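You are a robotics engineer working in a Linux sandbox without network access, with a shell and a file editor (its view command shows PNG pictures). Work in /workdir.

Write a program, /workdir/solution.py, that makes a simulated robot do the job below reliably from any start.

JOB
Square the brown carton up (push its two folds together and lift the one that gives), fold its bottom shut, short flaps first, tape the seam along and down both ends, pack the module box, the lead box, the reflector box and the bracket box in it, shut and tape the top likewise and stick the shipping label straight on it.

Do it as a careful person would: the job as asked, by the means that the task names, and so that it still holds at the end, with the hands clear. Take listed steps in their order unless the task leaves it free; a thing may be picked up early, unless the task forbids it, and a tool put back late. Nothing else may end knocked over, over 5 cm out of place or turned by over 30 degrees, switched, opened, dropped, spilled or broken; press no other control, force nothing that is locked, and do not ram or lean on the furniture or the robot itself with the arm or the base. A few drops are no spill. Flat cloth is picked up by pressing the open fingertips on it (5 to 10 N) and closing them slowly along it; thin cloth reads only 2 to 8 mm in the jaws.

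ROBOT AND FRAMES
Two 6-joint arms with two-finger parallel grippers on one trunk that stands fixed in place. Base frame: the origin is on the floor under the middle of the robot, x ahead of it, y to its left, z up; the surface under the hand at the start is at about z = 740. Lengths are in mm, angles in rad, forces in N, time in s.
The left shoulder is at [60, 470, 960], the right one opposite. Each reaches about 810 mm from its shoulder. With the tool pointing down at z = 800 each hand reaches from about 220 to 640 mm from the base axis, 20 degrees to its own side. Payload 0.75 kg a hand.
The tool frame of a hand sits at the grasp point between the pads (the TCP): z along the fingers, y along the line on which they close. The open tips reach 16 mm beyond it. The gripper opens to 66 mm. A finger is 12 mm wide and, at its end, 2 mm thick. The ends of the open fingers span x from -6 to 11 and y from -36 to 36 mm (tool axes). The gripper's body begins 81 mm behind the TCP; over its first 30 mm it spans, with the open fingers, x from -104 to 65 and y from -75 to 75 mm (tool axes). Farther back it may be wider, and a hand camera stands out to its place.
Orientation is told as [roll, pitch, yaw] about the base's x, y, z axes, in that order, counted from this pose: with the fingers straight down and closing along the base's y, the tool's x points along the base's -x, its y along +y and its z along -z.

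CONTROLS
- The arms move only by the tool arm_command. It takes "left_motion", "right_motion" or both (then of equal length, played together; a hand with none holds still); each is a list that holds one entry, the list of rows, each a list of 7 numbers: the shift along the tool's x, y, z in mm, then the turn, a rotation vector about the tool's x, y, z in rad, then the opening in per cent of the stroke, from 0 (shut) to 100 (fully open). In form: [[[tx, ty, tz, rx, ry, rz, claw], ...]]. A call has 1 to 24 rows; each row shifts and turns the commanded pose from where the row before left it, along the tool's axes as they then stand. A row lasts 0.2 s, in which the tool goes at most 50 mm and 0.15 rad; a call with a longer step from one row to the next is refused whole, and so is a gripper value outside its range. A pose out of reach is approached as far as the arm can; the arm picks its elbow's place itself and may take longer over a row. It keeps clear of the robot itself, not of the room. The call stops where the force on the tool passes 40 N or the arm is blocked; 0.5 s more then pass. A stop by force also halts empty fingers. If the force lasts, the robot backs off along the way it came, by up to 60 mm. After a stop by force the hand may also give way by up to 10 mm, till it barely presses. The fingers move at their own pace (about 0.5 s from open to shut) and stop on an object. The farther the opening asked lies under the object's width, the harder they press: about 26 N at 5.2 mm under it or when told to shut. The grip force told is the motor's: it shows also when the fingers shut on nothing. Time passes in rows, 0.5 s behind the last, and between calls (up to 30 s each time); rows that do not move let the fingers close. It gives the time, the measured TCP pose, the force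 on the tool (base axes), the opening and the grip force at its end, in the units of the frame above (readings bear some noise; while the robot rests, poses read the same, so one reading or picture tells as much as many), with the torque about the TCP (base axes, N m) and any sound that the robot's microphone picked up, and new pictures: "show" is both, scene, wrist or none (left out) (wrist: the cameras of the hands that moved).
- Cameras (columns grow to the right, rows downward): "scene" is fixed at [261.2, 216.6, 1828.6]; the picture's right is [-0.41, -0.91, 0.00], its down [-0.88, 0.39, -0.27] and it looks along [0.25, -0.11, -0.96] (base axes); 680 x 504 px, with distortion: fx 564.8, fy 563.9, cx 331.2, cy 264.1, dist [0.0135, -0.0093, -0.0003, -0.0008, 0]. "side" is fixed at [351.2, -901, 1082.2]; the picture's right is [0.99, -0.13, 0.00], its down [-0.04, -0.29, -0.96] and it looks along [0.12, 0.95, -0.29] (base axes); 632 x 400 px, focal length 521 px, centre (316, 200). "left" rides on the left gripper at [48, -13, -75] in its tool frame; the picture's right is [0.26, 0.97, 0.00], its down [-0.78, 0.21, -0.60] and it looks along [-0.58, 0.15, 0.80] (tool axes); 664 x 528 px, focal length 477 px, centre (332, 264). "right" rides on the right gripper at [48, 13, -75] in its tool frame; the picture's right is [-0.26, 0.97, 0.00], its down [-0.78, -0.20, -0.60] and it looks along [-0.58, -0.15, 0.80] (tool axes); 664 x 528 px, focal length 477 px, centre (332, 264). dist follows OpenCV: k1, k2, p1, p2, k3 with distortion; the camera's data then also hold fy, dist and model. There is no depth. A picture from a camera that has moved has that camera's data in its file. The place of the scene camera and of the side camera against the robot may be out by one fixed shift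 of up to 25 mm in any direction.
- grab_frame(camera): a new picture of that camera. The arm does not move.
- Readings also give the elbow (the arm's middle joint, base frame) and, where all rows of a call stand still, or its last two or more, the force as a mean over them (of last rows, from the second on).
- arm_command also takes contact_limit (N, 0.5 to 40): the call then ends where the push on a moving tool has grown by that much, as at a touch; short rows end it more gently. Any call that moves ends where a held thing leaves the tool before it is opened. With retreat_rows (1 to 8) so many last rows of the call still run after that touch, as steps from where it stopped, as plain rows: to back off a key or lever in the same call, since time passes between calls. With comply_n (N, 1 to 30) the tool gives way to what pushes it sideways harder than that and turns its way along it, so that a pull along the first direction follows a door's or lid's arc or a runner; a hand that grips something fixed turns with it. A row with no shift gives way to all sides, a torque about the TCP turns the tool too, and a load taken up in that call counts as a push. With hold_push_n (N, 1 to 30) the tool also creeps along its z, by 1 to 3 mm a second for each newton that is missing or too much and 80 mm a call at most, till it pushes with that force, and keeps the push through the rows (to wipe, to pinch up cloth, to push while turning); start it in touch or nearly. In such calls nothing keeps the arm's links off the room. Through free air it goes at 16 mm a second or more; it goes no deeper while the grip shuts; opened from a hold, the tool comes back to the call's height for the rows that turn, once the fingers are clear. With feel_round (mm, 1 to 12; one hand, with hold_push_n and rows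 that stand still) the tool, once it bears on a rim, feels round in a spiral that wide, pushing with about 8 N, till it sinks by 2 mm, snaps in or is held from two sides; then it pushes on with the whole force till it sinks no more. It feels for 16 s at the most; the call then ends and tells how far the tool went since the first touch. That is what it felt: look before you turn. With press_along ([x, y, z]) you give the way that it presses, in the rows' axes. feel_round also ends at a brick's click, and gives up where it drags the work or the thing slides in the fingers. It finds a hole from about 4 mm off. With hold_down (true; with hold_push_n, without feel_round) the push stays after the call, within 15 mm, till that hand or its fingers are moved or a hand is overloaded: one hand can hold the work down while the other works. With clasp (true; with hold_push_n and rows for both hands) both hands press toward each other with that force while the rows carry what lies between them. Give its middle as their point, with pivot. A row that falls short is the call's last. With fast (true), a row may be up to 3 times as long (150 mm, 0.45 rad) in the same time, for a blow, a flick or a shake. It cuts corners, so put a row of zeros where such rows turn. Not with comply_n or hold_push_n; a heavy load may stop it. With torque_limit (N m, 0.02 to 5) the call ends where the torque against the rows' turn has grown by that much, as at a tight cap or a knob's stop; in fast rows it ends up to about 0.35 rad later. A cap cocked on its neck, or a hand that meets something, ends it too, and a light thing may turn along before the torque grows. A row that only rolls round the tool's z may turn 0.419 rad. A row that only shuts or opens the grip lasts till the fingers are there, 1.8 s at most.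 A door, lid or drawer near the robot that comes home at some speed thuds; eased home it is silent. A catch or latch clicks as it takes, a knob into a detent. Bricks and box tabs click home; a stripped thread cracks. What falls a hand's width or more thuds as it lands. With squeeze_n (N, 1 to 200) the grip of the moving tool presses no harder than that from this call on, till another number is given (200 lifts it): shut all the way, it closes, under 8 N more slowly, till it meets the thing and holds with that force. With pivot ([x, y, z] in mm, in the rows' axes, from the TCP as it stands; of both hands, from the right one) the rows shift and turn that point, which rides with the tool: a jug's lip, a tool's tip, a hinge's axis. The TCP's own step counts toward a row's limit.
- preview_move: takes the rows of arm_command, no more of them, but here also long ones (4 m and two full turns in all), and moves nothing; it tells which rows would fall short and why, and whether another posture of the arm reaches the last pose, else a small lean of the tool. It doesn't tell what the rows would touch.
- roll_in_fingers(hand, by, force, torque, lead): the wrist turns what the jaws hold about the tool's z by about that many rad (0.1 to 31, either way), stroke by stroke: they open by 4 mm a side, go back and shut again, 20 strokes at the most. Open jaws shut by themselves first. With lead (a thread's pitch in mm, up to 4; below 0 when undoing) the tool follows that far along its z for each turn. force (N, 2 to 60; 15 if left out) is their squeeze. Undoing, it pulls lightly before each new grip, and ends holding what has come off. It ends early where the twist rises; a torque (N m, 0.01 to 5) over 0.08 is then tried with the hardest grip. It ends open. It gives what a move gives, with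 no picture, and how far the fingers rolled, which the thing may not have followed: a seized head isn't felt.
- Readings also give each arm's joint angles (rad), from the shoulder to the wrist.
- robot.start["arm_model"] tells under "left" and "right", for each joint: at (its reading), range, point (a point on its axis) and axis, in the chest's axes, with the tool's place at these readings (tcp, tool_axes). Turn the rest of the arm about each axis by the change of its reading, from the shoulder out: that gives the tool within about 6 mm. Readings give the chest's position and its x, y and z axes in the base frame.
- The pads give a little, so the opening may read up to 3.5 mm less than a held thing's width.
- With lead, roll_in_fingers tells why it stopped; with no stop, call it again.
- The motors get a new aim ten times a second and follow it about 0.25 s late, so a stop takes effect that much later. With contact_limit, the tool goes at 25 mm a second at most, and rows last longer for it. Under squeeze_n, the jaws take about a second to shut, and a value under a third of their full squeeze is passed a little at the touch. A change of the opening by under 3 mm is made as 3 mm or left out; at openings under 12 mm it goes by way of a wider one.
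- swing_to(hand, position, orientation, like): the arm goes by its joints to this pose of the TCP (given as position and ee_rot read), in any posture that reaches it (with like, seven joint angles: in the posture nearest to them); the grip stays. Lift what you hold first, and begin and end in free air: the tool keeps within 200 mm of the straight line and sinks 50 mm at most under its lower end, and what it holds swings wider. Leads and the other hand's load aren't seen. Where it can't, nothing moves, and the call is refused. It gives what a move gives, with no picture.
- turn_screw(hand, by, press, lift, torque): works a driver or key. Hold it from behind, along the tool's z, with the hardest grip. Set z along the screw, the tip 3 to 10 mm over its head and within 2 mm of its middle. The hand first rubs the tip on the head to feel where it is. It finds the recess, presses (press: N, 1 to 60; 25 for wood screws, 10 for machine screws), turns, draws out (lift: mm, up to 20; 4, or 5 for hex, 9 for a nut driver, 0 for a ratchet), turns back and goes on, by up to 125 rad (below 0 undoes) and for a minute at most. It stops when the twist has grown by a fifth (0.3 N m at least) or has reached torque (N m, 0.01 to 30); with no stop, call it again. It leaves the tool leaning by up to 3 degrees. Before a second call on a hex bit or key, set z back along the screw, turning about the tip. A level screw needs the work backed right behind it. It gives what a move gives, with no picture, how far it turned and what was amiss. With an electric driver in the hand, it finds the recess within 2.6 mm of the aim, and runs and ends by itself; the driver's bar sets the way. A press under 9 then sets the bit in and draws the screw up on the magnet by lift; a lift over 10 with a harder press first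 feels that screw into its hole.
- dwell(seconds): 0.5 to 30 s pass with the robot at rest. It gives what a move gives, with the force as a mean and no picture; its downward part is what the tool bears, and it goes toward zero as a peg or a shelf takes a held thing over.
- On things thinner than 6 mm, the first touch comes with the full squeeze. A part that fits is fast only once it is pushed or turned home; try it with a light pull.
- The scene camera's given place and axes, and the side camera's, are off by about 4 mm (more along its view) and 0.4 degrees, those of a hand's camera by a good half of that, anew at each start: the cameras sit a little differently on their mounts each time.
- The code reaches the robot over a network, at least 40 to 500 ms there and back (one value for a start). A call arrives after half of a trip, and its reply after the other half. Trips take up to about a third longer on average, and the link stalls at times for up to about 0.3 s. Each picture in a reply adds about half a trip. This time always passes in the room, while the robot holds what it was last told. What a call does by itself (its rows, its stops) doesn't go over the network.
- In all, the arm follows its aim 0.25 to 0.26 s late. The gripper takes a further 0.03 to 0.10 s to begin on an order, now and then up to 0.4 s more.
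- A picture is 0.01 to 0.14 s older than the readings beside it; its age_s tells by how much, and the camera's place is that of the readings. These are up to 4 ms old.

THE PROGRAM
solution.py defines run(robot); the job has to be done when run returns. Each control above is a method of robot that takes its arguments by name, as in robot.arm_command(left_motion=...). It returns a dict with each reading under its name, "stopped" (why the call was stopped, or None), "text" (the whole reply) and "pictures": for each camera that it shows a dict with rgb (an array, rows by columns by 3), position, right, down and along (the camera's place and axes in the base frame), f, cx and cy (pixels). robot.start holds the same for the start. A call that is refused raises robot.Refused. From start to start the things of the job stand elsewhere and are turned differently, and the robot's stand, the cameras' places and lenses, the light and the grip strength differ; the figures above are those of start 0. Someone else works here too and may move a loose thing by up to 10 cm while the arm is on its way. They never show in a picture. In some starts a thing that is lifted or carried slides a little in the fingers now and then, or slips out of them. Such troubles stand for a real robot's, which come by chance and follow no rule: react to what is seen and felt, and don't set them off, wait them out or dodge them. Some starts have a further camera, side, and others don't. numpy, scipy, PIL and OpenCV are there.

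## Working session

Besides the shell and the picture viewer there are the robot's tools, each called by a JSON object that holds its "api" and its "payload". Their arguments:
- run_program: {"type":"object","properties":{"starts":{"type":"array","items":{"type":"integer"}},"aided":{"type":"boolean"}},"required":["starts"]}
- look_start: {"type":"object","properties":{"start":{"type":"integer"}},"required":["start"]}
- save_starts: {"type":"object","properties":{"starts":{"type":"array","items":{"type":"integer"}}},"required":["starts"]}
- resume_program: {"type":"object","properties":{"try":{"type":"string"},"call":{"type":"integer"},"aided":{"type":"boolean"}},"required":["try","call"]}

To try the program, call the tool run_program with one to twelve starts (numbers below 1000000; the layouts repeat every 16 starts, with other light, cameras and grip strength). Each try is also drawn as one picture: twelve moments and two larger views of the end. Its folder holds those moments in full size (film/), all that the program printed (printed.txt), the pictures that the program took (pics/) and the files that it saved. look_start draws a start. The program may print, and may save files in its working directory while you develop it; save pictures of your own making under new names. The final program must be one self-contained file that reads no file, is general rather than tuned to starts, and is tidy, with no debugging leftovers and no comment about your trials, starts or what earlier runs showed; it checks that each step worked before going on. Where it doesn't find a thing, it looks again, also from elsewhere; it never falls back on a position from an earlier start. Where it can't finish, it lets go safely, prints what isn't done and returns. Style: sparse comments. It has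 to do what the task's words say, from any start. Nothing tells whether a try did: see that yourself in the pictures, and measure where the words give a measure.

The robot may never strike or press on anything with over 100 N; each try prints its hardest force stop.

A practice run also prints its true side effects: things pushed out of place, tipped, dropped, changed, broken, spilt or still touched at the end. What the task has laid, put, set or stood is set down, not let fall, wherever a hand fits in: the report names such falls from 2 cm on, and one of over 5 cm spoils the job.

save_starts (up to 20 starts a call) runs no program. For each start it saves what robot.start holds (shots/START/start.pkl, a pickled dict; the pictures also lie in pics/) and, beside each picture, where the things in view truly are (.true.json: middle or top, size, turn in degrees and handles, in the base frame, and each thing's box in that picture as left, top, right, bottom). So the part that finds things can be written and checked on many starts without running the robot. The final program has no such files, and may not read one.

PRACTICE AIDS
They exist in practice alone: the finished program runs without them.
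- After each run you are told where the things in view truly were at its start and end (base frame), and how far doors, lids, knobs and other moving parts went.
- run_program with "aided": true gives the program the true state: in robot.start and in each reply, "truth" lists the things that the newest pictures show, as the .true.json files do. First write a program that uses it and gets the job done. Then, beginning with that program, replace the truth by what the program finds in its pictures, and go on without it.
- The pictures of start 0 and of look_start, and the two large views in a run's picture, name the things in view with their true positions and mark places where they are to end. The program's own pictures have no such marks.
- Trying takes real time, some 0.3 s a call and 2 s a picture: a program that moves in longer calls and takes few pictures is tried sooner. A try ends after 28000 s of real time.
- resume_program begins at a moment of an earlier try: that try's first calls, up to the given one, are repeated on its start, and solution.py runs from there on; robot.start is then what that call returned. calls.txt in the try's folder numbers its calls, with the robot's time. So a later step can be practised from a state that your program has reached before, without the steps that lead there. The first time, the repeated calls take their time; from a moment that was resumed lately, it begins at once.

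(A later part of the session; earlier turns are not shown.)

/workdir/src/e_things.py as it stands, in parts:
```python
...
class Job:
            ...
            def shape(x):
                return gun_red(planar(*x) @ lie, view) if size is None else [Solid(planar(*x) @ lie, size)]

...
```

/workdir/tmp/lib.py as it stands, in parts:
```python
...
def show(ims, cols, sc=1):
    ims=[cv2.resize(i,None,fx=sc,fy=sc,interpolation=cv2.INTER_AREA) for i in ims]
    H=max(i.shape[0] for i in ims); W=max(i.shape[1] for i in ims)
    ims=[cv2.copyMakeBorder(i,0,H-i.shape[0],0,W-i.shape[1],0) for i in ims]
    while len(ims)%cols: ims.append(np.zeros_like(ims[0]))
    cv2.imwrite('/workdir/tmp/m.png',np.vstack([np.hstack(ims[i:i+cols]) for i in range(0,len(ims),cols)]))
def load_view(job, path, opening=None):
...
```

View /workdir/runs/129_start165/film.png

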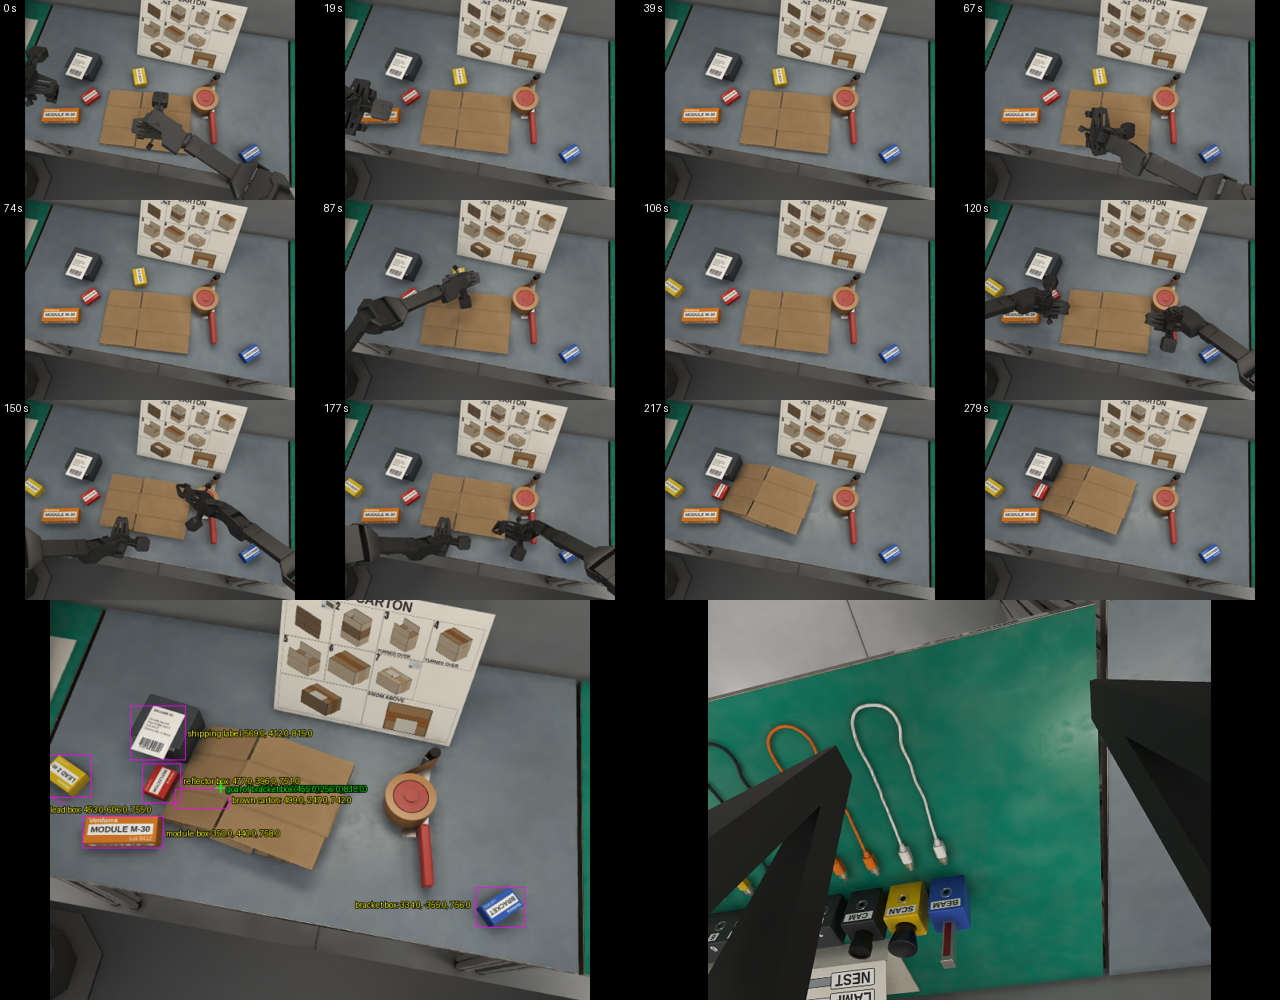

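```bash
cd /workdir && cat > tmp/ends.py <<'EOF'
import sys, cv2, numpy as np, glob
run=sys.argv[1]; ims=[]
for d in sorted(glob.glob(f'/workdir/runs/{run}_start*')):
    f=sorted(glob.glob(d+'/film/*.png'))[-1]
    im=cv2.imread(f); im=cv2.resize(im,(480,int(480*im.shape[0]/im.shape[1])),interpolation=cv2.INTER_AREA)
    im=cv2.copyMakeBorder(im,0,max(0,380-im.shape[0]),0,0,0)[:380]
    cv2.putText(im,d.split('start')[1],(4,18),0,0.7,(0,255,255),2); ims.append(im)
while len(ims)%4: ims.append(ims[0]*0)
cv2.imwrite('/workdir/tmp/m.png',np.vstack([np.hstack(ims[i:i+4]) for i in range(0,len(ims),4)]))
EOF
python3 tmp/ends.py 129
for d in runs/12[0678]_start*; do echo -n "$(basename $d) "; awk '/ck_01/{f=1} /ck_02/{f=0} f&&/glance/{g=$0} f&&/survey/{s=$0} f&&/open flat/{o=o" ["$0"]"} END{print substr(g,index(g,"true"),42), "->", substr(s,11,38), o}' $d/log.txt; done | cut -c1-220
```

```text
120_start100 true [475.  30. 746.] az -90 axis [100   0 -> 102] [474. 102.] az 0 lying th 47 shor 
120_start101 true [467.  95. 746.] az 90 axis [100   0  -> 163] [463. 167.] az -0 lying th 44 sho 
120_start102 true [471.  -5. 747.] az 90 axis [100   0  -> 120] [467.  66.] az -0 lying th 45 sho 
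120_start103 true [467. -30. 746.] az 79 axis [ 98 -19  -> 157] [481.  38.] az -11 lying th 2 sho  [open flat: stopped in row 12 (right hand): the force on the tool passed its limit at 41 N (the readings are from after t
120_start104 true [ 471. -133.  746.] az 89 axis [100   -> 118] [472. -57.] az -1 lying th 46 sho 
120_start105 true [473.  -0. 746.] az 90 axis [100   0  -> 117] [468.  74.] az 0 lying th 45 shor 
120_start106 true [ 463. -123.  746.] az 84 axis [ 99 - -> 129] [469. -53.] az -7 lying th 46 sho 
120_start107 true [470.  -7. 746.] az -90 axis [100   0 -> 119] [467.  68.] az 0 lying th 46 shor 
120_start96 true [483.  55. 746.] az -83 axis [99 12   -> 140] [469. 125.] az 6 lying th 46 shor 
120_start97 true [475.  80. 747.] az -90 axis [100   0 -> 102] [471. 153.] az -0 lying th 45 sho 
120_start98 true [457.  70. 746.] az 84 axis [ 99 -10  -> 119] [468. 144.] az -6 lying th 46 sho 
120_start99 true [461. 115. 747.] az 83 axis [ 99 -12  -> 121] [470. 188.] az -7 lying th 45 sho 
126_start108 true [467.  22. 747.] az -90 axis [100   0 -> 137] [470.  94.] az -0 lying th 45 sho 
126_start109 true [471.  -3. 746.] az 90 axis [100  -1  -> 132] [471.  72.] az -1 lying th 45 sho 
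126_start110 true [466.  42. 747.] az -90 axis [100   1 -> 135] [468. 113.] az 0 lying th 46 shor 
126_start111 true [466.  11. 747.] az 84 axis [100 -10  -> 130] [468.  86.] az -6 lying th 46 sho 
126_start112 true [475.   9. 746.] az 90 axis [100  -1  -> 147] [472.  77.] az -1 lying th 47 sho 
126_start113 true [475.  80. 746.] az -90 axis [100   0 -> 118] [469. 153.] az -0 lying th 45 sho 
126_start115 true [462. 116. 747.] az 83 axis [ 99 -11  -> 136] [470. 188.] az -7 lying th 45 sho 
126_start117 true [465.  97. 747.] az 90 axis [100   0  -> 154] [463. 169.] az -0 lying th 45 sho 
126_start118 true [471.  -5. 747.] az -90 axis [100   0 -> 133] [468.  65.] az -0 lying th 46 sho 
126_start122 true [ 461. -124.  746.] az 84 axis [ 99 - -> 144] [469. -53.] az -7 lying th 45 sho 
126_start135 true [465. -31. 746.] az 78 axis [ 98 -20  -> 134] [482.  38.] az -11 lying th 46 sh 
126_start136 true [ 462. -133.  746.] az 84 axis [ 99 - -> 135] [470. -58.] az -7 lying th 45 sho 
127_start122 true [ 462. -124.  746.] az 84 axis [ 99 - -> 148] [471. -54.] az -7 lying th 45 sho 
127_start136 true [ 462. -133.  746.] az 84 axis [ 99 - -> 134] [469. -56.] az -7 lying th 45 sho 
127_start137 true [472.  -0. 746.] az 90 axis [100  -1  -> 133] [469.  74.] az -0 lying th 45 sho 
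127_start138 true [ 462. -125.  746.] az 84 axis [ 99 - -> 148] [470. -55.] az -7 lying th 46 sho 
127_start139 true [468.  -4. 746.] az 90 axis [100  -1  -> 135] [469.  74.] az -0 lying th 46 sho 
127_start140 true [469.  22. 746.] az -89 axis [100   1 -> 138] [470.  94.] az 0 lying th 45 shor 
127_start141 true [471.  -4. 746.] az 90 axis [100   0  -> 134] [470.  69.] az -0 lying th 45 sho 
127_start142 true [468.  42. 747.] az 90 axis [100   0  -> 187] [469. 115.] az -0 lying th 45 sho 
127_start143 true [468.   8. 747.] az 83 axis [ 99 -12  -> 137] [471.  84.] az -7 lying th 46 sho 
127_start144 true [482.  54. 746.] az -84 axis [99 11   -> 153] [470. 124.] az 6 lying th 45 shor 
127_start145 true [475.  80. 747.] az -90 axis [100   0 -> 118] [468. 154.] az 0 lying th 45 shor 
127_start146 true [456.  70. 746.] az 84 axis [ 99 -10  -> 131] [468. 142.] az -6 lying th 44 sho 
128_start147 true [461. 117. 747.] az 83 axis [ 99 -12  -> 160] [321. 543.] az -8 lying th 41 sho  [open flat: the carton is not as it should be] [open flat: stopped (left hand): the force on the tool passed its limit at
128_start148 true [475.  30. 747.] az -90 axis [100   0 -> 169] [474.  99.] az -0 lying th 46 sho 
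128_start149 true [465.  98. 747.] az 84 axis [100 -10  -> 154] [468. 170.] az -6 lying th 45 sho 
128_start150 true [471. -18. 746.] az 90 axis [100   0  -> 145] [474.  54.] az -2 lying th 44 sho 
128_start151 true [465. -32. 746.] az 79 axis [ 98 -19  -> 136] [479.  38.] az -11 lying th 44 sh 
128_start152 true [ 461. -134.  746.] az 83 axis [ 99 - -> 141] [469. -57.] az -7 lying th 45 sho 
128_start153 true [473.  -0. 746.] az 90 axis [100  -1  -> 135] [470.  73.] az -0 lying th 45 sho 
128_start154 true [ 464. -122.  746.] az 84 axis [100 - -> 145] [471. -51.] az -6 lying th 46 sho 
128_start155 true [471.  -4. 746.] az 90 axis [100   0  -> 133] [469.  70.] az -0 lying th 45 sho 
128_start156 true [468.  24. 747.] az -90 axis [100   0 -> 134] [471.  97.] az 0 lying th 45 shor 
128_start157 true [470.  -5. 746.] az 90 axis [100  -1  -> 135] [470.  69.] az -0 lying th 45 sho 
128_start158 true [467.  42. 747.] az 90 axis [100   0  -> 135] [470. 115.] az -0 lying th 46 sho 
```

View /workdir/tmp/m.png

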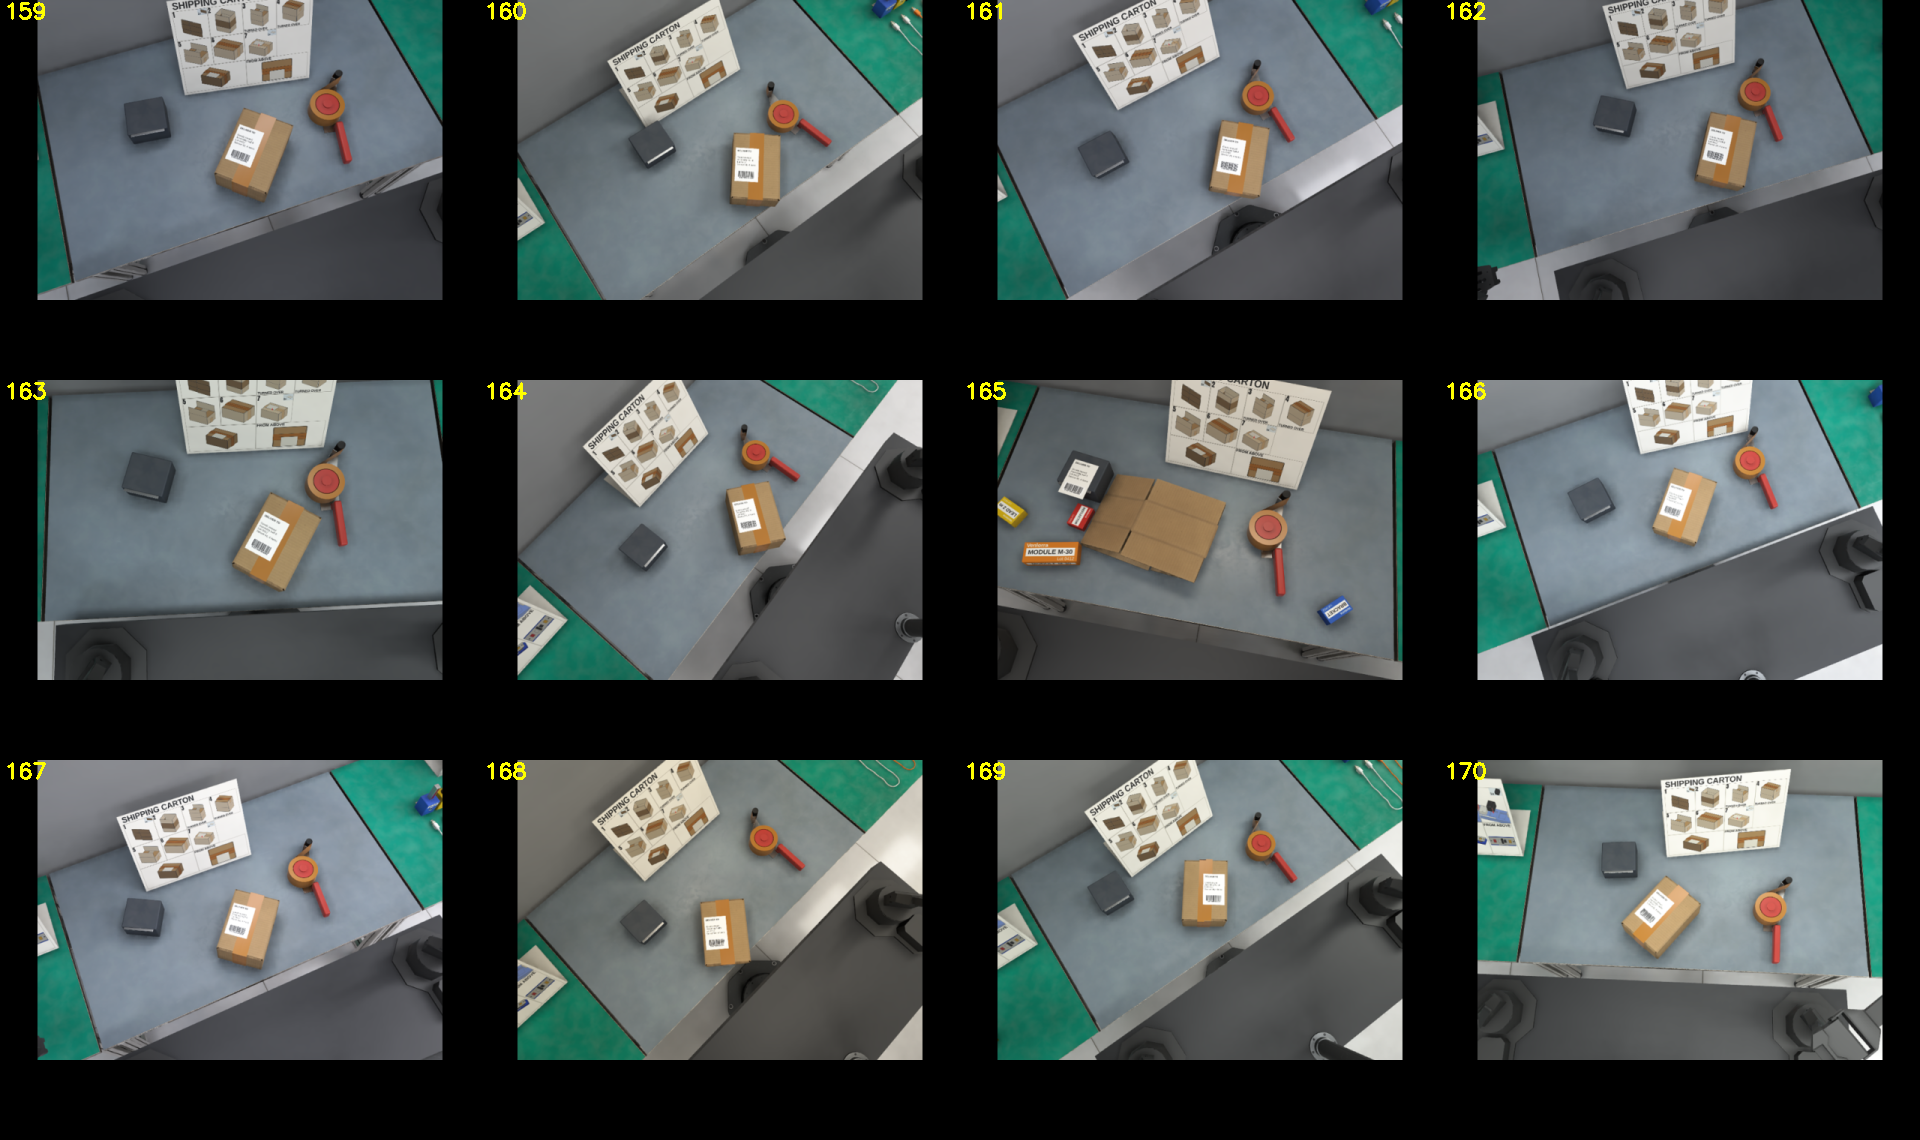

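```bash
cd /workdir && cat build.sh && wc -l solution.py && diff -rq src old/src_0325; ls; ls tries 2>/dev/null | tail -20; grep -n "open(\|pickle\|np.load\|imread\|truth" solution.py | head
```

```text
#!/bin/bash
# usage: build.sh [extra dev file]
cd /workdir; cat src/[a-z]_*.py > solution.py
if [ -n "$1" ]; then cat src/dev.py "$@" >> solution.py; fi
python3 -m py_compile solution.py
3150 solution.py
__pycache__
build.sh
old
pics
rs.sh
runs
shots
solution.py
src
start0
tmp
```

```bash
cd /workdir; cat tmp/ends.py; cat tmp/pp.py
```

```text
import sys, cv2, numpy as np, glob
run=sys.argv[1]; ims=[]
for d in sorted(glob.glob(f'/workdir/runs/{run}_start*')):
    f=sorted(glob.glob(d+'/film/*.png'))[-1]
    im=cv2.imread(f); im=cv2.resize(im,(480,int(480*im.shape[0]/im.shape[1])),interpolation=cv2.INTER_AREA)
    im=cv2.copyMakeBorder(im,0,max(0,380-im.shape[0]),0,0,0)[:380]
    cv2.putText(im,d.split('start')[1],(4,18),0,0.7,(0,255,255),2); ims.append(im)
while len(ims)%4: ims.append(ims[0]*0)
cv2.imwrite('/workdir/tmp/m.png',np.vstack([np.hstack(ims[i:i+4]) for i in range(0,len(ims),4)]))
import sys
exec(open('tmp/lib.py').read())
ps,_ = pictures_of(sys.argv[1])
a,b = int(sys.argv[2]), int(sys.argv[3])
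print(' '.join(f"{c}:{p.split('/')[-1]}" for c,p,cam in ps if a<=c<=b))
```

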